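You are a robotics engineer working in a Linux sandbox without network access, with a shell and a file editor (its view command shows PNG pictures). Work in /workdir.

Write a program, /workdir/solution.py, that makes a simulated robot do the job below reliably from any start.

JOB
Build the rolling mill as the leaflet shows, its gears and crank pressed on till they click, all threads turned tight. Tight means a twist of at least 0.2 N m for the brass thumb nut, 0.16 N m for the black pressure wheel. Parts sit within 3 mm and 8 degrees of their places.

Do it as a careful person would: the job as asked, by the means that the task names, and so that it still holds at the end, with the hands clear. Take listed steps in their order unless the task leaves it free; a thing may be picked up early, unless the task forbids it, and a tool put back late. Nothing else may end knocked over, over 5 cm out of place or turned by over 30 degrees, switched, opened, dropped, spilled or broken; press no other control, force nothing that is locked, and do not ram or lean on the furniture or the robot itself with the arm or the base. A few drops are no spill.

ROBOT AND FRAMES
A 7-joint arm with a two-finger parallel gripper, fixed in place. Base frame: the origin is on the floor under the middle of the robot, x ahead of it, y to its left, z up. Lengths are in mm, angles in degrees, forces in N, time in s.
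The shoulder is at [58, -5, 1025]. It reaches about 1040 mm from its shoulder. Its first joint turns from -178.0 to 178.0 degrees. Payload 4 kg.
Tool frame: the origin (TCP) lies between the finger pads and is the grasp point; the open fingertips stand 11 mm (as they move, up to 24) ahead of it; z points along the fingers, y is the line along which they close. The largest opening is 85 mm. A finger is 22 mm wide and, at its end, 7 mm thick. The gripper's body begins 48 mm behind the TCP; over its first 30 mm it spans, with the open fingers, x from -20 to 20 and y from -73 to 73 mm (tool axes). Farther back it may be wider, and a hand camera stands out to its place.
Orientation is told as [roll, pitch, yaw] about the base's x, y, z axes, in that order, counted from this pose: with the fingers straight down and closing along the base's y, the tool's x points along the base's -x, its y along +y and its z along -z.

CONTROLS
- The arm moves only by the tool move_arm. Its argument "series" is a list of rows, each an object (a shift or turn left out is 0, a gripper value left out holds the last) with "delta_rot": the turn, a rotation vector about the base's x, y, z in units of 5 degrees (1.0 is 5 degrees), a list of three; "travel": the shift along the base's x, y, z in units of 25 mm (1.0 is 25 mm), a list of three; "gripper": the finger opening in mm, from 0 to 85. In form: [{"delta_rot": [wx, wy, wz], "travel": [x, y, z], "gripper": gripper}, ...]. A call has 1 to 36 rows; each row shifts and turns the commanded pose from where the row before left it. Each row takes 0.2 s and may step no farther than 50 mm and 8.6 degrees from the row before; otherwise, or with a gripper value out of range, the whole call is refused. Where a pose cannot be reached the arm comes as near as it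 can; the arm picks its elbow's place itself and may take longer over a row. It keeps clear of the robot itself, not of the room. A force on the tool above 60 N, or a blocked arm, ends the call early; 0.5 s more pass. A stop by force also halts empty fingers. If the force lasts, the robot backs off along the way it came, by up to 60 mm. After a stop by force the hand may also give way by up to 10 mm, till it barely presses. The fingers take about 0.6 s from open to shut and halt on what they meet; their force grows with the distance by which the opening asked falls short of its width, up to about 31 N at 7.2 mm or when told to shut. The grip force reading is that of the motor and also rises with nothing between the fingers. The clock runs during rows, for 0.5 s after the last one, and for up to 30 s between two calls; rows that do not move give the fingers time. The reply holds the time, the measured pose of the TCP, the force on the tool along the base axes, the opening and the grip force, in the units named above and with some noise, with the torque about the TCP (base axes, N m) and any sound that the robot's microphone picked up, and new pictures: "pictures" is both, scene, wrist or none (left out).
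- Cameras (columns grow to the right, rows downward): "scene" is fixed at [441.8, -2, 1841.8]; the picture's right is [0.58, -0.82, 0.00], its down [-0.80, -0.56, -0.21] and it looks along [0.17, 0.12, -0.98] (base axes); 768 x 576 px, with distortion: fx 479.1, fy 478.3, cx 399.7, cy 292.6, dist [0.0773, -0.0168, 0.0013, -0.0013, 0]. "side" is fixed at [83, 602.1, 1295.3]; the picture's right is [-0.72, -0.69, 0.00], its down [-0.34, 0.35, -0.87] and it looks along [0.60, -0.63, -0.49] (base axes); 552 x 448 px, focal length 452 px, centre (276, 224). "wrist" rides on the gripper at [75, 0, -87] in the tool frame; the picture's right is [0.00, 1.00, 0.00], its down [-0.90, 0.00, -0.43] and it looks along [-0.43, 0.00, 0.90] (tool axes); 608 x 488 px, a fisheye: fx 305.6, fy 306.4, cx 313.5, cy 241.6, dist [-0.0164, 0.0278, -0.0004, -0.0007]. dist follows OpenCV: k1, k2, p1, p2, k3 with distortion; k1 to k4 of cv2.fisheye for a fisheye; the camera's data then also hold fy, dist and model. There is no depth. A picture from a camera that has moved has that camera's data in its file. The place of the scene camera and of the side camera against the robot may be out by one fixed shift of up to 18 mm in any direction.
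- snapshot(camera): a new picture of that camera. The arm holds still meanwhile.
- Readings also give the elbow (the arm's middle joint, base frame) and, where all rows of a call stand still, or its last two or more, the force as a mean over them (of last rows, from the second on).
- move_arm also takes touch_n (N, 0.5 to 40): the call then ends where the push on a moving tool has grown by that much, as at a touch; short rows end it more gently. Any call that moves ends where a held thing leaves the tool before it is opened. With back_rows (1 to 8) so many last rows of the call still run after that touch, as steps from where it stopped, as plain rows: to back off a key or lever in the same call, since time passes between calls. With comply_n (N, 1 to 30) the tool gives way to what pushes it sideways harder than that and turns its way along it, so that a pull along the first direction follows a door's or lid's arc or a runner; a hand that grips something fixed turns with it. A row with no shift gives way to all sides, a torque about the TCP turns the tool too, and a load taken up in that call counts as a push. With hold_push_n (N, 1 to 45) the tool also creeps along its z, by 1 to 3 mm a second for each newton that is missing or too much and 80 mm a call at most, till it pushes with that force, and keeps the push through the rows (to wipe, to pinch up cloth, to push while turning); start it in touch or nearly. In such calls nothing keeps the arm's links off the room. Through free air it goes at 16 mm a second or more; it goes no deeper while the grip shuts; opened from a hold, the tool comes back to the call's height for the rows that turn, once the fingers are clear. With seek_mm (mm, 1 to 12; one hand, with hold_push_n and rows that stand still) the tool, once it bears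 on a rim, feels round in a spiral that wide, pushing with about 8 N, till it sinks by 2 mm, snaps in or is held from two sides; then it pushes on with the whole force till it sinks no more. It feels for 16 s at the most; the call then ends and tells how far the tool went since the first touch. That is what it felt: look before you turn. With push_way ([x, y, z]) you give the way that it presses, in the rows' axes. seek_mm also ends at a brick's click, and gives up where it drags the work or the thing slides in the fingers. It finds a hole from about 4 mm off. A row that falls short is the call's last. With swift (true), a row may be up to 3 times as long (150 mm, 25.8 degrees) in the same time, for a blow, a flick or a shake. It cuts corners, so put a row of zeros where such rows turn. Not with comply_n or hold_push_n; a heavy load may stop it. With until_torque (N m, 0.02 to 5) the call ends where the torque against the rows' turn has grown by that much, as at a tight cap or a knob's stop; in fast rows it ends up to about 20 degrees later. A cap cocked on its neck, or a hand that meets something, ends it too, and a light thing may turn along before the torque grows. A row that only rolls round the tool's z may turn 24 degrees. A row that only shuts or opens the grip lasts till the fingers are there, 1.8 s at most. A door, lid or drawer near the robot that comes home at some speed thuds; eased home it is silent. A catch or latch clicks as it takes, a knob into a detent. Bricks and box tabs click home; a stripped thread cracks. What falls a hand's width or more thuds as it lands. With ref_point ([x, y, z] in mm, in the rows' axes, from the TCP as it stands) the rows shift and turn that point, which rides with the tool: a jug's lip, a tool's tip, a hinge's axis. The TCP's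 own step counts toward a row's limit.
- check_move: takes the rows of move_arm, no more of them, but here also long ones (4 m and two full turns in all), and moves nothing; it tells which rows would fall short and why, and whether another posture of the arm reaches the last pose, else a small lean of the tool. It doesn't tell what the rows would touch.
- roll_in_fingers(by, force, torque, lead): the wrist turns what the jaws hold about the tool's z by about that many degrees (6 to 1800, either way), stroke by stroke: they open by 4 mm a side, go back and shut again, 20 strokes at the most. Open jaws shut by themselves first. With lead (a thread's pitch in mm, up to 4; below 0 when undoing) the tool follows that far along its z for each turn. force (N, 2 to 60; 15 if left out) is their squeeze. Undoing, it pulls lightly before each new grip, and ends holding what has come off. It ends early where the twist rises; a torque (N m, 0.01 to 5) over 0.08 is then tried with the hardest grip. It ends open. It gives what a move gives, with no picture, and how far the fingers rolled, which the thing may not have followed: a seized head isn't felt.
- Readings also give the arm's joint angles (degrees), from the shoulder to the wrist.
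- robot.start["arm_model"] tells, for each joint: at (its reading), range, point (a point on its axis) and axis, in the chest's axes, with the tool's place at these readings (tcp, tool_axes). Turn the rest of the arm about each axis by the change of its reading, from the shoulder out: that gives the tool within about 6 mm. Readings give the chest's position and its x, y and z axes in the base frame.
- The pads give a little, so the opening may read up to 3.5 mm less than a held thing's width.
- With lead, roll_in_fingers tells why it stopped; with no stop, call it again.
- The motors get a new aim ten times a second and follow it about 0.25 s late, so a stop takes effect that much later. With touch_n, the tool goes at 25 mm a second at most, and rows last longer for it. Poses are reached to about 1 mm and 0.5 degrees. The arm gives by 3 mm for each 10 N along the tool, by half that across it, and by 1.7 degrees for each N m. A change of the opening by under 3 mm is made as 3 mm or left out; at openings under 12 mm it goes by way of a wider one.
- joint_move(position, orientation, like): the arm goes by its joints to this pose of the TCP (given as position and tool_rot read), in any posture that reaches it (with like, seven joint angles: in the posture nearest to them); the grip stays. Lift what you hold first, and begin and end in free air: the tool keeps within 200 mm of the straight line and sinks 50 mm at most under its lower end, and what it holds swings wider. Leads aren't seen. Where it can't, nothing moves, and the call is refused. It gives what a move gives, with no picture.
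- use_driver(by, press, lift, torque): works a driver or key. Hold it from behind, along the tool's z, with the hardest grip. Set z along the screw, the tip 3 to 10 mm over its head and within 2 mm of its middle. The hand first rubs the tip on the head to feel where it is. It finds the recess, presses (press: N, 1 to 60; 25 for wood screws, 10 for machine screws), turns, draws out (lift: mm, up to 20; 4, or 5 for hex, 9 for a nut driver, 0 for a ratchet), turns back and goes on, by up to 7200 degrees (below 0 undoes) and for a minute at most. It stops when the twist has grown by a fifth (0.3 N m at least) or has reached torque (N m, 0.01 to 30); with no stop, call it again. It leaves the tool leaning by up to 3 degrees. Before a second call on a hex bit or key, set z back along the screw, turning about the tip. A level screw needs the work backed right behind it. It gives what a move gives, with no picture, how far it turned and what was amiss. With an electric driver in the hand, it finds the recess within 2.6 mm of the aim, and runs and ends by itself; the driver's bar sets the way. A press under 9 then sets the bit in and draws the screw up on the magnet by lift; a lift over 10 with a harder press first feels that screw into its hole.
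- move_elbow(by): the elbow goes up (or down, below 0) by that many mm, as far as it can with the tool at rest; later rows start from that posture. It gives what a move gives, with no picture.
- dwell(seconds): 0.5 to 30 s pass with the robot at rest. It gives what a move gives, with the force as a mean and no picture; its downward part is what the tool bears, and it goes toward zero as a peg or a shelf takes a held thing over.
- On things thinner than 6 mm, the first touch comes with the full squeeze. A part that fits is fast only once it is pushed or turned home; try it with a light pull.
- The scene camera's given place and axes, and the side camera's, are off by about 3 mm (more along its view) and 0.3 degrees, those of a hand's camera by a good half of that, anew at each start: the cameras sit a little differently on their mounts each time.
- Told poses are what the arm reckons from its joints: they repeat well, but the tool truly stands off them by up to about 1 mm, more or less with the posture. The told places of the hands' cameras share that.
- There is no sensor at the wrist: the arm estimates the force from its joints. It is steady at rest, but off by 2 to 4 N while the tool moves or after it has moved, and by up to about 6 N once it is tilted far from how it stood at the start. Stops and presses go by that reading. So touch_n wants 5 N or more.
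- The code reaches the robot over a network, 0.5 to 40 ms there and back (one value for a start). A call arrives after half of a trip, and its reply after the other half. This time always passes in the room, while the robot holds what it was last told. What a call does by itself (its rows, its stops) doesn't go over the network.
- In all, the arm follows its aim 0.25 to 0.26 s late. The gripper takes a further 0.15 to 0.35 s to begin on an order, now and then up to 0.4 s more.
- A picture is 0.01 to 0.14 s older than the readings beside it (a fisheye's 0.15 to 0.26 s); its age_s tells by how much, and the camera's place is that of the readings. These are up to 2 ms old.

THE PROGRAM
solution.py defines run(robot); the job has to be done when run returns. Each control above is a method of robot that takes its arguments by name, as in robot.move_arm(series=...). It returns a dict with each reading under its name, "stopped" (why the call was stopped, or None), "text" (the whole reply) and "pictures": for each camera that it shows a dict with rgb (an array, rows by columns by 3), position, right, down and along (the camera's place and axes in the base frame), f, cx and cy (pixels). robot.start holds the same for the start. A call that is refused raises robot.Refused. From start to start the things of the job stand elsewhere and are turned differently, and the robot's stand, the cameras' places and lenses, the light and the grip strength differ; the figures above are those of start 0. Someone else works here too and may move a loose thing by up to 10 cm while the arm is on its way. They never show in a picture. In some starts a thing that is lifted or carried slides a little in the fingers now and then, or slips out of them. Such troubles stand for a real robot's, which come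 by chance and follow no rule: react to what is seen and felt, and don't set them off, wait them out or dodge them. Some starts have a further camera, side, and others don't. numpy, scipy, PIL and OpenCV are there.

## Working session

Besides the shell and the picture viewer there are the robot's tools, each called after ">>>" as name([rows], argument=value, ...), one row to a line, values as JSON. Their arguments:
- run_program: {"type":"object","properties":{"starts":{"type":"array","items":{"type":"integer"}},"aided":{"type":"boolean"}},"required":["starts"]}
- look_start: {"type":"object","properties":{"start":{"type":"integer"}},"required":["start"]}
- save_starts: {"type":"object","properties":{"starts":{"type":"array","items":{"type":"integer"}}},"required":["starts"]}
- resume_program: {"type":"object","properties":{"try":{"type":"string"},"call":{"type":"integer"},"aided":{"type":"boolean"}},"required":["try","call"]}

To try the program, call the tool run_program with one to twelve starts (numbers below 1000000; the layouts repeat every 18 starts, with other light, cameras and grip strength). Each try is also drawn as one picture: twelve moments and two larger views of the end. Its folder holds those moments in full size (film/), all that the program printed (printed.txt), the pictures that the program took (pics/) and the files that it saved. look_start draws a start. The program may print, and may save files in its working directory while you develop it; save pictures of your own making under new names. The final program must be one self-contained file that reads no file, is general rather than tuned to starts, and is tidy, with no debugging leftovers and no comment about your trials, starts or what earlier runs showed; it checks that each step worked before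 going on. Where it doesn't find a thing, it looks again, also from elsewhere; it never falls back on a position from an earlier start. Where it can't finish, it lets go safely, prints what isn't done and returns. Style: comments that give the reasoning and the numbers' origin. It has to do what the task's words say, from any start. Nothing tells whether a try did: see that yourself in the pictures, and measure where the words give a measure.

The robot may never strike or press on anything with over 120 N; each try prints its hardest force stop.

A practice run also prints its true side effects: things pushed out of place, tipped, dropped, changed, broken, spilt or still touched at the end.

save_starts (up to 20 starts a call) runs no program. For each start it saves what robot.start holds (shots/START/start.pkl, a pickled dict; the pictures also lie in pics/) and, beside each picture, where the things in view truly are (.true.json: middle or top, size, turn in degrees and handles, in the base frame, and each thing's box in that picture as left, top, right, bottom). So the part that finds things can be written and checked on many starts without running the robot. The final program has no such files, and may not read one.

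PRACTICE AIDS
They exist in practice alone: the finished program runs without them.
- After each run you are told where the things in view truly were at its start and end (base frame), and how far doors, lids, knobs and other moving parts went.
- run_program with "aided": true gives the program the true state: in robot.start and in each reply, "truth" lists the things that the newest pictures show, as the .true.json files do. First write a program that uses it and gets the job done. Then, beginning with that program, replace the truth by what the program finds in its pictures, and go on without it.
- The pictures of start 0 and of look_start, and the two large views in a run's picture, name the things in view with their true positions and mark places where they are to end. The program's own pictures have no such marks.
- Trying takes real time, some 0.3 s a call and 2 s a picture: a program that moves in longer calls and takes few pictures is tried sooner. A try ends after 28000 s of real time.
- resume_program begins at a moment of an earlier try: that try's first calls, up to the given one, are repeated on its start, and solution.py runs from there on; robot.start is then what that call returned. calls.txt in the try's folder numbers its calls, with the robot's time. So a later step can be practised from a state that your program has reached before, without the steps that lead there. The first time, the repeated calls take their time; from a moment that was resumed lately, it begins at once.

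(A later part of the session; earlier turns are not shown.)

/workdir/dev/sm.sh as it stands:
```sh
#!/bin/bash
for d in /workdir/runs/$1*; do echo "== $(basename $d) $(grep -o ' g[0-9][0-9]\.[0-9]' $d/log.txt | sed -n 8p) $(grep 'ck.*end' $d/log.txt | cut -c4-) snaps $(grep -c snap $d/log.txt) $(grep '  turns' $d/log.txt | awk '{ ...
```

```bash
cd /workdir; sed -n 301,600p src/70_builder.py; cat dev/log.py dev/ck.py dev/drop.py
```

```text
            if arm.feel(tool) < 6:
                arm.move(shift(stroke) @ arm.aim, touch_n=15)
            arm.go(arm.within_reach(shift(0, 0, 100) @ arm.aim), pace=CARRY)
        self.lose(thing, thing.middle)

    def clear_up(self):
        """After a mishap: puts back what is still held, or notes its loss, and gets the hand clear."""
        arm = self.arm
        if self.held and not arm.empty():
            arm.move(shift(self.way_out) @ arm.aim, pace=15)
            if not arm.empty():
                return self.set_down(self.held.pose)
        if self.held:
            self.lose(self.held, arm.place)
            self.held = None
        elif arm.opening > 3:
            arm.move(grip=arm.opening + PLAY, rest=2)
        arm.move(arm.within_reach(shift(0, 0, 40) @ arm.aim), pace=15)

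    # ---- putting in

    def sag(self, view):
        """By how far the held part has slid down in the fingers: the shift that best lays the
        edges it showed as they shut on those that it shows now."""
        first, shape = self.first_sight, self.held.shape
        pose, down = first.tool @ self.in_hand, unit(-view.tool[2, :3] * [1, 0, 1])
        pixels = np.argwhere(grow(first.cover(shape, pose), 3) & ~grow(~first.open_pixels, 2))[:, ::-1]
        edges = apply(pose, visible_edges(first, shape, pose)[:, :3])
        if len(pixels) < 300 or not len(edges):
            return 0
        depths = norm(edges - first.eye)[KDTree(first.project(edges)).query(pixels)[1]]
        points = apply(inv(first.tool), first.eye + first.rays(pixels) * depths[:, None])
        before = np.ravel([sample(edge_map, pixels) for edge_map in first.edge_maps])
        likeness = []
        for sag in range(15):
            moved = view.project(apply(view.tool, points + sag * down))
            now = np.ravel([sample(edge_map, moved) for edge_map in view.edge_maps])
            likeness.append(unit(before - before.mean()) @ unit(now - now.mean()))
        return int(np.argmax(likeness)) if max(likeness) > likeness[0] + 0.05 else 0

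    def aim_at(self, target):
        """Brings the part to just before its place (mill axes) and sights the two together.
        Returns the tool's pose that puts it there, and by how far the part hangs lower than that."""
        arm, bench, thing = self.arm, self.bench, self.held
        back = APPROACH[thing.kind]
        hover = bench.mill @ shift(back + 8 * unit(back)) @ target @ inv(self.in_hand)
        there = norm(hover[:3, 3] - arm.place) < norm(back) + 15
        view = arm.look(*[hover] if there else self.way_to(hover), pace=CARRY)
        mill, score = fit_pose([view], FRAME, bench.mill, [1, 1, 0, 0, 0, 0],
                               bench.solids(thing)[1:] + [(thing.shape, view.tool @ self.in_hand)])
        print('frame', (inv(bench.mill) @ mill)[:3, 3], round(score, 2)) #DEV
        if thing.kind not in PRESSED and score > 0.4 and norm((mill - bench.mill)[:3, 3]) < 1.5:
            bench.mill = between(bench.mill, mill, 0.4)
        dump_hand(self, view, 'hover') #DEV
        return bench.mill @ target @ inv(self.in_hand), self.sag(view)

    def put_in(self, target):
        """Slides the held part into its place, feeling round for the way in if it meets a rim."""
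        arm, kind = self.arm, self.held.kind
        way = self.bench.mill[:3, :3] @ unit(APPROACH[kind])
        # Push fits take up to 24 N.
        for seek, push in ((3, 24), (5, 32)):
            tool, sag = self.aim_at(target)
            if sag: print('SLID', kind.name, round(sag, 1)) #DEV
            self.way_out = way * norm(APPROACH[kind])
            arm.go(shift(self.way_out + sag * Z) @ tool, rest=2)
            # A part that sags meets its seat early; a block meets nothing but the slot's rim.
            early = 0 if kind in SLOTTED else sag
            for _ in range(3):
                short = arm.feel(shift(way * ((tool - arm.aim)[:3, 3] @ way - 0.5)) @ arm.aim) - 0.5
                print('   short', round(short, 1)); tr(self, self.held, 1) #DEV
                if arm.empty():
                    raise Trouble(f"the {kind.name} left the fingers")
                if kind not in PRESSED and short < early + 2.5:
                    return
                arm.move(rest=4, hold_push_n=push if kind in PRESSED else 8, seek_mm=seek, push_way=(-way).tolist())
                left = (arm.place - tool[:3, 3]) @ way
                print('   left', round(left, 1), inv(self.bench.mill)[:3, :3] @ (arm.place - tool[:3, 3])) #DEV
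                # No rim is nearer to its seat than 7 mm.
                if arm.clicked() if kind in PRESSED else left < (1 if kind in SLOTTED else early + 4.5):
                    return
                if not 0 < left < short - 2:
                    break
        raise Trouble(f"the {kind.name} does not go in")

    def check(self, thing):
        """Makes sure that a part sits where it was put. From aslant, a wrong height shows as a shift."""
        bench = self.bench
        for views in self.look_round(thing, 3):
            pose, edges = fit_pose(views, thing.shape, thing.pose, [2, 2, 0, 0, 0, 4], bench.solids(thing))
            shares = [bench.presence(view, thing) for view in views]
            print('CHECK', thing.kind.name, views[-1].n, [s and round(float(s), 2) for s in shares], inv(bench.mill)[:3, :3] @ (pose - thing.pose)[:3, 3], round(thing.kind.turned(pose, thing.pose), 1), round(edges, 2)); tr(self, thing) #DEV
            if (np.mean([share for share in shares if share is not None] or [0]) > 0.5
                    and edges > 0.4 * thing.kind.sharpness and thing.is_at(pose, 2.5)):
                return
        self.lose(thing, thing.middle)
        raise Trouble(f"the {thing.kind.name} does not sit right")

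    def tighten(self, thing, seat):
        """Screws home a part that stands on its thread. One that binds early is backed off once."""
        arm, seat = self.arm, self.bench.mill @ seat
        travel, height, torque = THREADS[thing.kind]
        home, left = arm.stance(apply(seat, height * Z)), (thing.pose - seat)[2, 3]
        arm.go(*self.way_to(shift(0, 0, left + 20) @ home), grip=38, rest=2)
        stopped = "" if arm.feel(shift(0, 0, left) @ home) < 3 else "in the way"
        margin = 1.4
        for second_try in (False, True):
            while not stopped and margin > 1:
                # The fingers creep up from stroke to stroke.
                arm.move(at(arm.aim, home[:3, 3] + max(left, 0) * Z), touch_n=10)
                rolled, stopped = arm.roll(900, lead=PITCH, torque=margin * torque)
                left -= PITCH * rolled / 360
                # Where it should be home, weak fingers slip before they reach so much more than is asked.
                margin -= 0.12 * (left < 0 or rolled < 360)
            tight = "torque" in stopped and left < 2 and "crack" not in arm.sounds
            if tight or second_try or "twist" not in stopped:
                break
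            arm.roll(-min(900, 360 * abs(travel - left) / PITCH + 90), lead=-PITCH, force=40)
            arm.move(grip=38, rest=2)
            left, stopped = min(travel, left + 2.5 * PITCH), ""
        print('   turns', (travel - left) / PITCH, margin, stopped) #DEV
        arm.move(grip=38)
        arm.rise_and_untwist(home[2, 3] + travel + 45)
        if not tight:
            self.lose(thing, thing.middle)
            raise Trouble(f"the {thing.kind.name} did not come tight")
        thing.pose = seat

    def build_in(self, thing, to, seat):
        """Takes the held part to the pose where it is let go in the mill."""
        arm, bench, kind = self.arm, self.bench, thing.kind
        target = inv(bench.mill) @ to
        try:
            self.put_in(target)
        except Trouble:
            # A part that slips out right over its place may well have dropped into it.
            if not arm.empty() or kind in PRESSED or norm((arm.pose @ self.in_hand - to)[:2, 3]) > 10:
                raise
        self.let_go(bench.mill @ (target if kind in THREADS else seat), bench.mill[:3, :3] @ unit(APPROACH[kind]))
        thing.loose = False
        self.check(thing)

    def make_fast(self, thing, seat):
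        thing.loose = False
        if thing.kind in THREADS:
            self.tighten(thing, seat)
            self.check(thing)

    def hemmed_in(self, thing):
        """Whether the mill, as built by the time of a part's step, would keep the hand from it."""
        bench = self.bench
        step = max(k for k, (kind, _) in enumerate(STEPS) if kind is thing.kind)
        later = copy.copy(bench)
        later.things = [thing] + [Thing(kind, bench.mill @ seat) for kind, seat in STEPS[:step]]
        return Planner(self.arm, later).route(thing, bench.mill @ release_pose(*STEPS[step])).grip is None

    def make_room(self):
        """Moves aside the parts that lie so near the frame that they could not be taken later."""
        for thing in list(self.bench.things):
            near = thing.kind in PARTS and norm(thing.middle - self.bench.mill[:3, 3]) < 140
            if near and thing in self.bench.things and self.hemmed_in(thing):
                leg = self.planner.route(thing, None)
                print('MAKE ROOM', thing.kind.name, leg.cost) #DEV
                try:
                    if leg.grip:
                        self.pick(leg, 30 * Z)
                        self.set_down(leg.to)
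                except Trouble as trouble:
                    print('TROUBLE', trouble) #DEV
                    self.clear_up()

    def slide_tray(self, seat):
        """Slides the gears' empty tray aside, by the least that will do, if the crank would meet it."""
        bench = self.bench
        pockets = [pose[:3, 3] for shape, pose in bench.stands if shape is POCKET]
        if len(pockets) != 2:
            return
        pose = shift(*np.mean(pockets, 0)[:2], bench.level) @ turn(Z, heading(pockets[0] - pockets[1]))
        tray = Thing(TRAY, pose)
        bench.things.append(tray)
        bench.stands = [stand for stand in bench.stands if stand[0] is not POCKET]
        path = [bench.mill @ shift(x, 0, 0) @ seat for x in (0, 16, 32)]
        # The job lets other things end up to 50 mm from where they were.
        for far, bearing in itertools.product(range(0, 37, 4), (90, -90, 45, -45, 0)):
            offset = (bench.mill @ turn(Z, bearing))[:3, 0] * far
            goal = shift(offset) @ pose
            if min(gap(TRAY.shape, goal, CRANK.shape, place) for place in path) > 5:
                if far == 0:
                    return
                leg = self.planner.route(tray, goal)
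                if leg.last and self.planner.room(TRAY.shape, goal, tray) > 3:
                    print('TRAY', far, bearing, leg.cost, leg.grip.pose[:3, 2:]) #DEV
                    self.pick(leg, offset)
                    return self.let_go(goal, Z)

    def next_leg(self, kind, seat, shunned):
        """The best carry for one of the loose parts of a kind; one that lies on the mill goes first."""
        things = sorted(self.bench.loose(kind), key=lambda thing: norm((thing.pose - self.bench.mill)[:2, 3]))
        if not things:
            raise Trouble(f"the {kind.name} is nowhere to be seen")
        if norm((things[0].pose - self.bench.mill)[:2, 3]) < 80:
            things = things[:1]
        goal = self.bench.mill @ release_pose(kind, seat)
        legs = [self.planner.route(thing, goal, shunned) for thing in things]
        leg = min(legs, key=lambda leg: leg.cost)
        return leg if leg.grip else self.planner.fish_out(things[0])

    def mount(self, kind, seat):
        """One step of the leaflet, taken up anew after each mishap."""
        arm, bench, shunned = self.arm, self.bench, []
        approach = bench.mill[:3, :3] @ APPROACH[kind]
        thread = (THREADS[kind][0] if kind in THREADS else 0) * Z
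        arm.sounds.clear()
        for _ in range(14):
            save_ck(self, kind.name) #DEV
            self.way_out = 30 * Z
            try:
                if bench.missing() != self.given_up or not bench.loose(kind):
                    self.find_missing()
                for thing in bench.loose(kind):
                    if thing.is_at(bench.mill @ seat, 3, thread) and (kind not in PRESSED or arm.clicked()):
                        return self.make_fast(thing, seat)
                if kind is CRANK:
                    self.slide_tray(seat)
                leg = self.next_leg(kind, seat, shunned)
                if leg.grip is None:
                    self.shove(leg.thing)
                    continue
                print('ROUTE', kind.name, round(leg.cost, 1), leg.last, 'w', leg.grip.width, leg.grip.pose[:3, 3], leg.grip.pose[:3, 2], 'gripcost %.2f' % leg.grip.cost, 'ROUGH' * leg.grip.rough) #DEV
                shunned.append(leg.grip)
                # One that is stuck on its way in is drawn back along that way.
                self.pick(leg, approach if leg.thing.is_at(bench.mill @ seat, 5, approach) else 30 * Z)
                if leg.last:
                    self.build_in(leg.thing, leg.to, seat)
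                    return self.make_fast(leg.thing, seat)
                settles = leg.grip.rough or toppled(leg.thing)
                self.set_down(leg.to)
                shunned.pop()
                if settles:
                    self.lose(leg.thing, leg.thing.middle)
            except Trouble as trouble:
                print('TROUBLE', trouble) #DEV
                self.clear_up()
        raise Trouble(f"the {kind.name} could not be brought to its place")

    def withdraw(self):
        """Takes the hand well clear of the work."""
        arm = self.arm
        if self.bench:
            arm.move(*self.way_to(arm.stance(apply(self.bench.mill, [0, -100, 330]))))


def run(robot):
    builder, to_do = Builder(robot), list(STEPS)
    try:
        builder.get_bearings()
        builder.make_room()
        while to_do:
            builder.mount(*to_do[0])
            to_do.pop(0)
        print("The mill is built.")
    except (Trouble, robot.Refused) as trouble:
        print(f"Stopped: {trouble}. Not mounted: {', '.join(kind.name for kind, _ in to_do)}.")
        builder.clear_up()
    builder.withdraw()

# ======== dev logging ========
import pickle, time, sys, builtins, traceback, os
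np.set_printoptions(precision=2, suppress=True, linewidth=170)
cv2.setNumThreads(1)
_LOG = open('log.txt', 'w', buffering=1)
def log(*a): builtins.print(*a, file=_LOG)
print = log
_STD = ('t','position','tool_rot','wrist_force','torque','opening','gripper_force','joint angles','elbow','chest position','chest axes',"joints allow a turn about the tool's z of",'mean force')
class Logged:
    def __init__(s, r): s.r = r; s.start = r.start; s.Refused = r.Refused; s.n = 0; s.t0 = time.time()
    def __getattr__(s, name):
        f = getattr(s.r, name)
        def g(**k):
            r = f(**k); s.n += 1
            a = {x: (len(y) if x == 'series' else np.round(y, 2).tolist() if not isinstance(y, (str,bool)) else y) for x, y in k.items()}
            if 'series' in k and 'gripper' in k['series'][0]: a['g'] = round(k['series'][0]['gripper'], 1)
            a = ' '.join(f'{x}={y}' for x, y in a.items()).replace('series=', 'n').replace('pictures=wrist','pic')
            if 'position' in r:
                ex = ' | '.join(l for l in r['text'].split('\n') if l.split(':')[0] not in _STD)
                log(f"  #{s.n+s.n0} t{r['t']:.0f} {name[:4]} {a} p{r['position']} F{np.round(r.get('mean force', r['wrist_force']),1).tolist()} T{r['torque']} o{r['opening']} g{r['gripper_force']} j{np.round(r['joint angles']).astype(int)[2:].tolist()}".replace(', ', ' '), ex)
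            elif name != 'snapshot': log(f'  #{s.n} {name}', r['text'][:300])
            return r
        return g
os.makedirs('v', exist_ok=True)
_VN = [0]
_vinit = View.__init__
def _vi(self, picture, tool=None, opening=None):
    _vinit(self, picture, tool, opening); _VN[0] += 1; self.n = _VN[0]
    p = dict(picture); p['rgb'] = cv2.imencode('.png', self.rgb)[1]
    pickle.dump((p, tool, opening), open(f'v/{self.n}.pkl', 'wb')); log(f'  view {self.n}')
View.__init__ = _vi

# ======== dev checkpoints ========
def save_ck(b, name):
    B = b.bench; n = b.robot.n + b.robot.n0
    pickle.dump(dict(mount=b.arm.mount, mill=B.mill, lo=B.area.lo, hi=B.area.hi, leaflet=B.leaflet, wood=B.wood, stands=[(s is POCKET, p) for s, p in B.stands],
        things=[(t.kind.name, t.pose, t.loose) for t in B.things], aim=b.arm.aim, last_seen=b.last_seen), open(f'ck{n}.pkl', 'wb'))
    np.save('mount.npy', b.arm.mount); log(f'== ck {n} {name} real {time.time()-b.robot.t0:.0f}s cpu {time.process_time():.0f}s')
def load_ck(b, d, n):
    import glob
    c = pickle.load(open(glob.glob(f'/workdir/runs/{d:03d}_*/ck{n}.pkl')[0] if isinstance(d, int) else f'/workdir/runs/{d}/ck{n}.pkl', 'rb')); K = {k.name: k for k in PARTS + (BLOCK, TRAY)}
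    b.arm.mount = c['mount']; B = b.bench = Bench(c['mill']); b.planner = Planner(b.arm, B); b.robot.n0 = n
    B.area.lo, B.area.hi, B.leaflet, B.wood = c['lo'], c['hi'], c['leaflet'], c['wood']
    B.stands = [(POCKET if k else CRADLE, p) for k, p in c['stands']]
    for name, pose, loose in c['things']:
        B.things.append(Thing(K[name], pose)); B.things[-1].loose = loose
    b.last_seen = c.get('last_seen'); np.save('mount.npy', b.arm.mount); b.arm.aim = c['aim']
Logged.n0 = 0
_TN = {'lower bearing': 'bronze', 'upper bearing': 'bronze', 'spacer': 'spacer', 'long roller': 'long', 'short roller': 'short', 'steel table': 'feed', 'top plate': 'bridge', 'thumb nut': 'nut', 'pressure wheel': 'pressure', 'centre gear': 'silver', 'crank': 'crank'}
def tr(b, thing, held=0):
    T = [t for t in b.arm.reply.get('truth') or [] if _TN.get(thing.kind.name, thing.kind.name) in t['name']]
    if not T: return
    pose = b.arm.pose @ b.in_hand if held else thing.pose; m = apply(pose, thing.shape.middle)
    t = min(T, key=lambda t: norm(m - t['centre'])); d = t['centre'] - m
    if norm(d) < 40: log('   TRUE-est', 'tool' if held else 'mill', inv(b.arm.pose if held else b.bench.mill)[:3, :3] @ d, 'yaw', round(wrap(t['yaw'] - heading(pose[:3, 0]), 90)), 'tilt', t['tilt'], 'est tilt', round(angle_between(Z, pose[:3, 2])))
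RESUME = None
def run(robot):
    robot = Logged(robot); b = Builder(robot)
    try:
        if RESUME: load_ck(b, *RESUME)
        else: b.get_bearings(); save_ck(b, "start"); b.make_room()
        for kind, seat in STEPS:
            if not any(t.kind is kind and not t.loose and norm((b.bench.mill @ seat - t.pose)[:3, 3]) < 10 for t in b.bench.things): b.mount(kind, seat)
        b.withdraw(); save_ck(b, 'end'); log('ALL DONE')
    except Exception as e:
        log('FAILED', traceback.format_exc()); builtins.print('FAILED', repr(e))
def dump_hand(b, view, tag):
    T = [t for t in b.arm.reply.get('truth') or []]
    pickle.dump(dict(n=view.n, tag=tag, kind=b.held.kind.name, in_hand=b.in_hand, truth=T, first=b.first_sight.n), open(f'h{view.n}.pkl', 'wb'))
    log('hand', tag, view.n); tr(b, b.held, 1)

# ======== dev: let parts go over the mill, to practise the recovery ========
_aim = Builder.aim_at
_st = {}
def aim_at(self, target):
    arm, bench, thing = self.arm, self.bench, self.held
    rng = _st.setdefault('rng', np.random.default_rng(int(abs(self.robot.start['pictures']['scene']['position'][0]) * 100)))
    key = (thing.kind.name, tuple(target[:2, 3].round(-1)))
    if key not in _st:
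        _st[key] = 1
        if rng.random() < P_DROP.get(thing.kind, 0):
            back = APPROACH[thing.kind]
            hover = bench.mill @ shift(back + 8 * unit(back)) @ target @ inv(self.in_hand)
            way = [arm.aim] + self.way_to(hover); fine = []
            far = rng.uniform(50, 115) if thing.kind is not TEE else rng.uniform(40, 70)
            for k, (a, b) in enumerate(zip(way, way[1:])):
                fine += [(k, between(a, b, f)) for f in np.linspace(0, 1, 6)[1:]]
            k, p = next((k, p) for k, p in fine if norm((p @ self.in_hand - bench.mill)[:2, 3]) < far or norm((p - hover)[:2, 3]) < 12)
            arm.go(*way[1:k + 1], p, pace=CARRY)
            log('DROP', thing.kind.name, apply(inv(bench.mill) @ arm.pose @ self.in_hand, thing.shape.middle))
            arm.go(grip=self.width + 14, rest=3); arm.go(shift(0, 0, 25) @ arm.aim); arm.go(grip=0, rest=4)
            self.lose(thing, arm.place); self.held = None
            raise _Dropped()
    return _aim(self, target)
class _Dropped(Exception): pass
_bi = Builder.build_in
def build_in(self, *a):
    try: return _bi(self, *a)
    except _Dropped: raise Trouble('dropped on purpose')
Builder.aim_at, Builder.build_in = aim_at, build_in
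def make_fast(self, thing, seat): thing.loose = False
Builder.make_fast = make_fast
P_DROP = {LOWER: .3, UPPER: .3, SPACER: .3, NUT: .4, WHEEL: .4, TEE: .9, CRANK: .6, BRASS_GEAR: .2, BLACK_GEAR: .2}
```

```bash
cd /workdir; sed -i 's/DROP|ROUGH|TRAY/DROP|ROUGH|TRAY|SHOVE/' dev/sm.sh; ls runs | grep ^024; dev/sm.sh 024_start72; dev/sm.sh 024_start78; dev/sm.sh 024_start84
```

```text
024_start72
024_start73
024_start75
024_start76
024_start78
024_start79
024_start81
024_start84
024_start86
024_start88
== 024_start72  g32.6 ck 385 end real 1468s cpu 110s snaps 3 
TROUBLE the pressure wheel is not where it was
EXAMINE pressure wheel  1.36 [ 180.54 -169.09   15.01]
DROP pressure wheel [-91.39  -0.46 167.79]
heard: thud
TROUBLE dropped on purpose
EXAMINE pressure wheel  1.45 [-173.44 -102.85   19.43]
DROP centre gear [  0.54 -56.47 188.53]
heard: thud
TROUBLE dropped on purpose
EXAMINE centre gear  1.27 [  1.73 -75.8   19.35]
EXAMINE centre gear  1.34 [-142.94 -156.03   16.44]
EXAMINE centre gear  1.3 [ 321.28 -138.98   19.35]
TROUBLE a move ended early: out of reach
TROUBLE a move ended early: out of reach
TROUBLE a move ended early: out of reach
TROUBLE a move ended early: out of reach
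== 024_start78  g29.3 ck 529 end real 2098s cpu 186s snaps 3 
DROP lower bearing [-100.39   -0.13  134.4 ]
heard: thud
TROUBLE dropped on purpose
EXAMINE lower bearing  1.61 [-100.7    -0.17   10.  ]
SLID long roller 4
TROUBLE a move ended early: stopped in row 3: the held thing left the tool; the commanded pose is now the measured one
EXAMINE spacer  1.49 [-99.24 -74.61  17.5 ]
DROP upper bearing [ 84.15  -0.25 139.7 ]
TROUBLE dropped on purpose
EXAMINE upper bearing  1.68 [87.35 25.81  7.5 ]
ROUTE upper bearing 2.2 False w 35.69207905734851  gripcost 2.19 ROUGH
TROUBLE the fingers missed the upper bearing
EXAMINE upper bearing  1.56 [81.01 26.91  7.5 ]
SHOVE upper bearing (array([81.06, 26.91, 15.06]), array([ 43.3, -25. ,   0. ]))
EXAMINE upper bearing  1.54 [83.8  26.22  7.5 ]
ROUTE upper bearing 2.0 False w 29.902138606258234  gripcost 2.00 ROUGH
EXAMINE upper bearing  1.54 [-118.35 -168.79    7.5 ]
EXAMINE thumb nut  1.85 [ -16.83 -137.45    8.  ]
TROUBLE a move ended early: stopped in row 3: the held thing left the tool; the commanded pose is now the measured one
EXAMINE upper bearing  1.58 [-118.78 -169.81    7.5 ]
DROP thumb nut [-47.52 -39.73 167.1 ]
heard: thud
TROUBLE dropped on purpose
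EXAMINE thumb nut  1.47 [-86.21 -46.64  12.19]
DROP thumb nut [ 58.66  48.2  179.32]
heard: thud
TROUBLE dropped on purpose
EXAMINE thumb nut  1.55 [248.02 106.39   8.  ]
DROP pressure wheel [ 98.31  -0.86 155.34]
TROUBLE dropped on purpose
EXAMINE pressure wheel  1.37 [152.19 -35.97  19.43]
DROP centre gear [ -0.12 -58.06 193.71]
heard: thud
TROUBLE dropped on purpose
EXAMINE centre gear  1.36 [   0.24 -150.15   19.35]
DROP brass gear [117.35   0.06  72.21]
TROUBLE dropped on purpose
EXAMINE brass gear  1.18 [90.69  2.43  6.1 ]
TROUBLE a move ended early: stopped in row 14: the force on the tool passed its limit at 80 N (the readings are from after the sto
TROUBLE a move ended early: stopped in row 15: the force on the tool passed its limit at 73 N (the readings are from after the sto
TROUBLE a move ended early: out of reach
TROUBLE a move ended early: out of reach
TROUBLE the brass gear does not go in
TROUBLE the brass gear is not where it was
EXAMINE brass gear  1.18 [108.41   6.04   6.1 ]
== 024_start84  g37.8 ck 470 end real 1804s cpu 149s snaps 3 
DROP upper bearing [-64.5    0.06 140.6 ]
heard: thud
TROUBLE dropped on purpose
EXAMINE upper bearing  1.47 [-85.86  -5.08   7.5 ]
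ROUTE upper bearing 2.2 False w 36.47875636786921  gripcost 2.22 ROUGH
TROUBLE the fingers missed the upper bearing
EXAMINE upper bearing  1.59 [-80.06  -8.72   7.5 ]
ROUTE upper bearing 2.2 False w 36.16296469815268  gripcost 2.21 ROUGH
TROUBLE the fingers missed the upper bearing
EXAMINE upper bearing  1.51 [-81.85 -22.08   7.5 ]
ROUTE upper bearing 2.1 False w 32.44238674317688  gripcost 2.08 ROUGH
EXAMINE upper bearing  0.59 [-238.7 -136.2    7.5]
EXAMINE upper bearing  1.68 [-107.16  -47.13   10.  ]
ROUTE upper bearing 0.1 False w 23.898500101507125  gripcost 0.15 ROUGH
EXAMINE upper bearing  1.53 [-239.12  -62.      7.5 ]
EXAMINE upper bearing  1.59 [-239.25 -140.54   10.  ]
DROP upper bearing [ 59.09  -0.33 139.3 ]
heard: thud
TROUBLE dropped on purpose
EXAMINE upper bearing  1.49 [ 88.62 -64.26  14.4 ]
ROUTE upper bearing 0.4 False w 24.552540883269558  gripcost 0.42 ROUGH
EXAMINE upper bearing  1.6 [ 132.66 -169.97   14.4 ]
DROP thumb nut [-60.97 -49.91 167.1 ]
TROUBLE dropped on purpose
EXAMINE thumb nut  1.6 [-210.36 -166.26    8.  ]
DROP pressure wheel [ 50.11  -0.42 166.22]
TROUBLE dropped on purpose
EXAMINE pressure wheel  1.25 [242.52  36.19  22.2 ]
DROP centre gear [ -0.67  49.11 191.65]
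heard: thud
TROUBLE dropped on purpose
EXAMINE centre gear  1.34 [ -1.5  169.37  19.35]
DROP crank [135.35  -3.46  85.68]
TROUBLE dropped on purpose
EXAMINE crank  1.5 [137.74 -51.94   9.63]
```

```bash
cd /workdir; cat dev/dv.py | head -150
```

```text
import pickle,glob
from sol import *
from PIL import Image, ImageDraw
from scipy.spatial import cKDTree
np.set_printoptions(precision=2, suppress=True, linewidth=170)
CAMT=np.eye(4);CAMT[:3,:3]=np.array([[0,1,0],unit([-.9031,0,-.4296]),unit([-.4296,0,.9031])]).T;CAMT[:3,3]=[75,0,-87]
def sheet(ims,cols,name='a',labels=None):
    h=max(i.shape[0] for i in ims);w=max(i.shape[1] for i in ims)
    W=Image.new('RGB',(w*cols,h*((len(ims)+cols-1)//cols)));D=ImageDraw.Draw(W)
    for k,i in enumerate(ims):
        W.paste(Image.fromarray(i),(w*(k%cols),h*(k//cols)))
        if labels: D.text((w*(k%cols)+3,h*(k//cols)+3),str(labels[k]),fill=(255,255,0),font_size=16,stroke_width=1,stroke_fill=(0,0,0))
    W.save(f'/workdir/pics/{name}.png')
def oldviews(d):
    out={}
    for k,p in pickle.load(open(f'/workdir/runs/{d}/views.pkl','rb')).items():
        v=View(p)
        if v.fisheye: v.tool=v.told@inv(CAMT); v.opening=p['tool'][2] if 'tool' in p else 85.
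        out[k]=v
    return out
def zoom(v,tgt,size,n=500,items=(),hand=True):
    d=np.asarray(tgt,float)-v.eye; L=norm(d); d/=L
    r=np.cross(d,Z)
    if norm(r)<0.2: r=-v.pose[:3,0]; r=r-d*(r@d)
    r=unit(r); dn=np.cross(d,r); g=(np.arange(n)-(n-1)/2)*size/n
    m=v.project(tgt+g[None,:,None]*r+g[:,None,None]*dn).astype(np.float32)
    im=cv2.remap(v.rgb,m,None,cv2.INTER_CUBIC)
    im=(255*np.clip(im*(235/np.percentile(im,99.5))/255,0,1)**0.7).astype(np.uint8)
    for k,(sh,po) in enumerate(items):
        q=apply(po,visible_edges(v,sh,po,[o for j,o in enumerate(items) if j!=k])[:,:3])-v.eye
        for p in np.c_[q@r,q@dn]/(q@d)[:,None]*L*n/size+(n-1)/2:
            cv2.circle(im,tuple(int(round(c*16)) for c in p),14,[(255,0,0),(0,0,255),(255,0,255),(0,255,255)][k%4],-1,cv2.LINE_AA,4)
    return im
def fit_dims(views,build,dims,poses,spread,fixed=(),mount=None,iters=(3,2,1.5,1.5),hand=True,others=()):
    """views: list of (view, instance index). fits dims + poses (+ camera mount)"""
    dims=dict(dims);names=[k for k in dims if k not in fixed];free=np.flatnonzero(spread);poses=list(poses)
    N=len(names)+len(free)*len(poses)+(6 if mount is not None else 0)
    for reach in iters:
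        sh=build(**dims);per=[build(**{**dims,k:dims[k]+.02}) for k in names];J=[];r=[];w=[]
        for v,i in views:
            if mount is not None: v.pose=v.told@nudge(np.eye(4),mount)
            po=poses[i];rows=visible_edges(v,sh,po,others);L=inv(v.pose)@po
            if len(rows)<8: continue
            px,nn=edge_pixels(v,rows,L);m,ww=nearest_edges(v,px,nn,reach);j=np.zeros((len(m),N));eye=apply(inv(po),v.eye)
            for k,s in enumerate(per):
                R2=np.vstack([s.edges]+[e for q in s.solids for e in q.outline(eye,s.step)])
                idx=cKDTree(R2*[1,1,1,5,5,5]).query(rows*[1,1,1,5,5,5])[1];d=R2[idx,:3]-rows[:,:3];d-=rows[:,3:]*(d*rows[:,3:]).sum(1)[:,None]
                d[norm(d)>.07]=0
                j[:,k]=((v.lens(apply(L,rows[:,:3]+d))-px)*nn).sum(1)/.02
            for k,f in enumerate(free):
                j[:,len(names)+i*len(free)+k]=((v.lens(apply(inv(v.pose)@nudge(po,np.eye(6)[f]*.01),rows[:,:3]))-px)*nn).sum(1)/.01
            if mount is not None:
                for f in range(6): j[:,N-6+f]=((v.lens(apply(inv(v.told@nudge(np.eye(4),mount+np.eye(6)[f]*.01))@po,rows[:,:3]))-px)*nn).sum(1)/.01
            J.append(j);r.append(m);w.append(ww)
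        J=np.vstack(J);r=np.hstack(r);w=np.hstack(w);s=np.zeros(N)
        for _ in range(6):
            W=w/(1+((r-J@s)/(.35*reach))**2);H=J.T@(W[:,None]*J)+np.eye(N)*.5;s=np.linalg.solve(H,J.T@(W*r))
        for k,nm in enumerate(names): dims[nm]+=s[k]
        for i in range(len(poses)):
            x=np.zeros(6);x[free]=s[len(names)+i*len(free):][:len(free)];poses[i]=nudge(poses[i],x)
        if mount is not None: mount=mount+s[-6:]
    sd=np.sqrt(np.diag(inv(H)))
    print(', '.join(f'{k}={dims[k]:.2f}'+(f'(±{sd[i]:.1f})' if sd[i]>.15 else '') for i,k in enumerate(names)),'| score %.2f'%np.mean(w*(np.abs(r-J@s)<1)),'rms %.2f'%np.sqrt(np.average((r-J@s)**2,weights=W)))
    for p in poses: print('  pose',p[:3,3],'yaw %.2f'%heading(p[:3,0]),p[:3,2])
    if mount is not None: print('  mount',mount)
    return dims,poses,mount
def rundir(r,s=None): return sorted(glob.glob(f'/workdir/runs/{r:03d}_start{"*" if s is None else s}')+glob.glob(f'/workdir/runs/{r:03d}_start{"*" if s is None else s}_*'))[0]
def view(d,n,mount=None):
    import os
    p,tool,op=pickle.load(open(f'{d}/v/{n}.pkl','rb'));p['rgb']=cv2.imdecode(p['rgb'],1);v=View(p,tool,op);v.n=n
    if mount is None and os.path.exists(f'{d}/mount.npy'): mount=np.load(f'{d}/mount.npy')
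    if mount is not None and v.fisheye: v.pose=v.told@mount if '/01[01]_'.replace('[01]',d.split('/0')[-1][1]) in d and d.split('/0')[-1][:2] in ('10','11') else v.tool@mount
    return v
def defaults(f):
    import inspect
    return {k:float(p.default) for k,p in inspect.signature(f).parameters.items()}
def sdir(s): return rundir(10 if s<6 else 11,s)
def ortho(B,vs,sc=1.25,lab=True):
    g=np.stack(np.meshgrid(np.arange(-400,600,sc),np.arange(380,-280,-sc),8),-1)[:,:,0];P=apply(B.mill,g);out=np.zeros(g.shape,np.uint8);best=np.full(g.shape[:2],1e9)
    for v in vs:
        px=v.project(P).astype(np.float32);ok=cv2.remap((v.open_pixels&~v.cover(FRAME,B.mill)).astype(np.uint8),px,None,0)>0
        d=np.where(ok,norm(P-v.eye),1e9);m=d<best;best[m]=d[m];out[m]=cv2.remap(v.rgb,px,None,1)[m]
    f=lambda p:((apply(inv(B.mill),p)[...,:2]-[-400,380])*[1,-1]/sc).astype(int)
    for t in B.things:
        for q in f(apply(t.pose,t.shape.points[::3])): cv2.circle(out,tuple(q.tolist()),0,(0,255,255))
        cv2.putText(out,t.kind.name[:5],tuple((f(t.middle)+[-15,-16]).tolist()),0,.38,(255,255,255),1,16)
    lo,hi=B.area.lo,B.area.hi;cv2.polylines(out,[f(apply(B.mill,[[lo[0],lo[1],0],[hi[0],lo[1],0],[hi[0],hi[1],0],[lo[0],hi[1],0]]))],1,(255,0,0));cv2.polylines(out,[f(apply(B.leaflet,[[-210,0,0],[210,0,0]]))],0,(255,0,0),2)
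    return out
KINDS={k.name:k for k in PARTS+(BLOCK,TRAY)}
def layout(s):
    m,lo,hi,lf,th=pickle.load(open(f'/workdir/dev/layout{s}.pkl','rb'));B=Bench(m);B.area.lo,B.area.hi,B.leaflet=lo,hi,lf;B.things=[Thing(KINDS[n],p) for n,p in th];return B
def sviews(s): d=sdir(s);return [view(d,n) for n in range(3,len(glob.glob(d+'/v/*'))+1)]
class FakeRobot:
    def __init__(s,n=0): s.start=pickle.load(open(f'/workdir/shots/{n}/start.pkl','rb'))
def ckbench(d,n):
    c=pickle.load(open(f'{d}/ck{n}.pkl','rb'));B=Bench(c['mill']);B.area.lo,B.area.hi,B.leaflet,B.wood=c['lo'],c['hi'],c['leaflet'],c['wood']
    B.stands=[(POCKET if k else CRADLE,p) for k,p in c['stands']]
    for name,pose,loose in c['things']: B.things.append(Thing(KINDS[name],pose));B.things[-1].loose=loose
    return B
PAL=np.array([[0,160,0],[255,0,0],[0,0,0],[150,200,255],[255,255,0],[255,130,0],[255,255,255],[120,100,80],[160,0,160]],np.uint8)
import re
def examines(d):
    """(kind, views, point, bench) for each EXAMINE in a log"""
    out=[];ck=None;L=open(d+'/log.txt').read().split('\n')
    first=int([l for l in L if l.startswith('== ck')][0].split()[2])
    for l in L:
        if l.startswith('== ck'): ck=int(l.split()[2])
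        m=re.match(r'EXAMINE (.*?) (\[.*?\]) (\[.*?\]) ',l)
        if m:
            B=ckbench(d,ck or first);k=KINDS[m[1]];p=np.array(eval(m[3]))
            B.things=[t for t in B.things if not(t.kind is k and norm(t.middle-p)<25)]
            out.append((k,eval(m[2]),p,B))
    return out
_TN = {'lower bearing': 'bronze', 'upper bearing': 'bronze', 'spacer': 'spacer', 'long roller': 'long', 'short roller': 'short', 'steel table': 'feed', 'top plate': 'bridge', 'thumb nut': 'nut', 'pressure wheel': 'pressure', 'centre gear': 'silver', 'crank': 'crank'}
def hands(d):
    H={h['n']:h for h in (pickle.load(open(f,'rb')) for f in glob.glob(d+'/h*.pkl'))}
    for n in sorted(H):
        h=H[n]
        if h['tag']=='grip': continue
        k=KINDS[h['kind']];a,b=view(d,h['first']),view(d,n);I=H[h['first']]['in_hand'];e=[]
        for hh,v in ((H[h['first']],a),(h,b)):
            m=apply(v.tool@I,k.shape.middle);T=[t for t in hh['truth'] if _TN.get(k.name,k.name) in t['name'] and norm(m-t['centre'])<20]
            e.append((inv(v.tool)[:3,:3]@(T[0]['centre']-m),wrap(T[0]['tilt']-angle_between(Z,(v.tool@I)[:3,2]),180)) if T else None)
        yield k,a,b,I,e
def lastck(d): return max(int(re.findall(r'ck(\d+)',f)[-1]) for f in glob.glob(d+'/ck*.pkl'))
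def firstck(d): return min(int(re.findall(r'ck(\d+)',f)[-1]) for f in glob.glob(d+'/ck*.pkl'))
```

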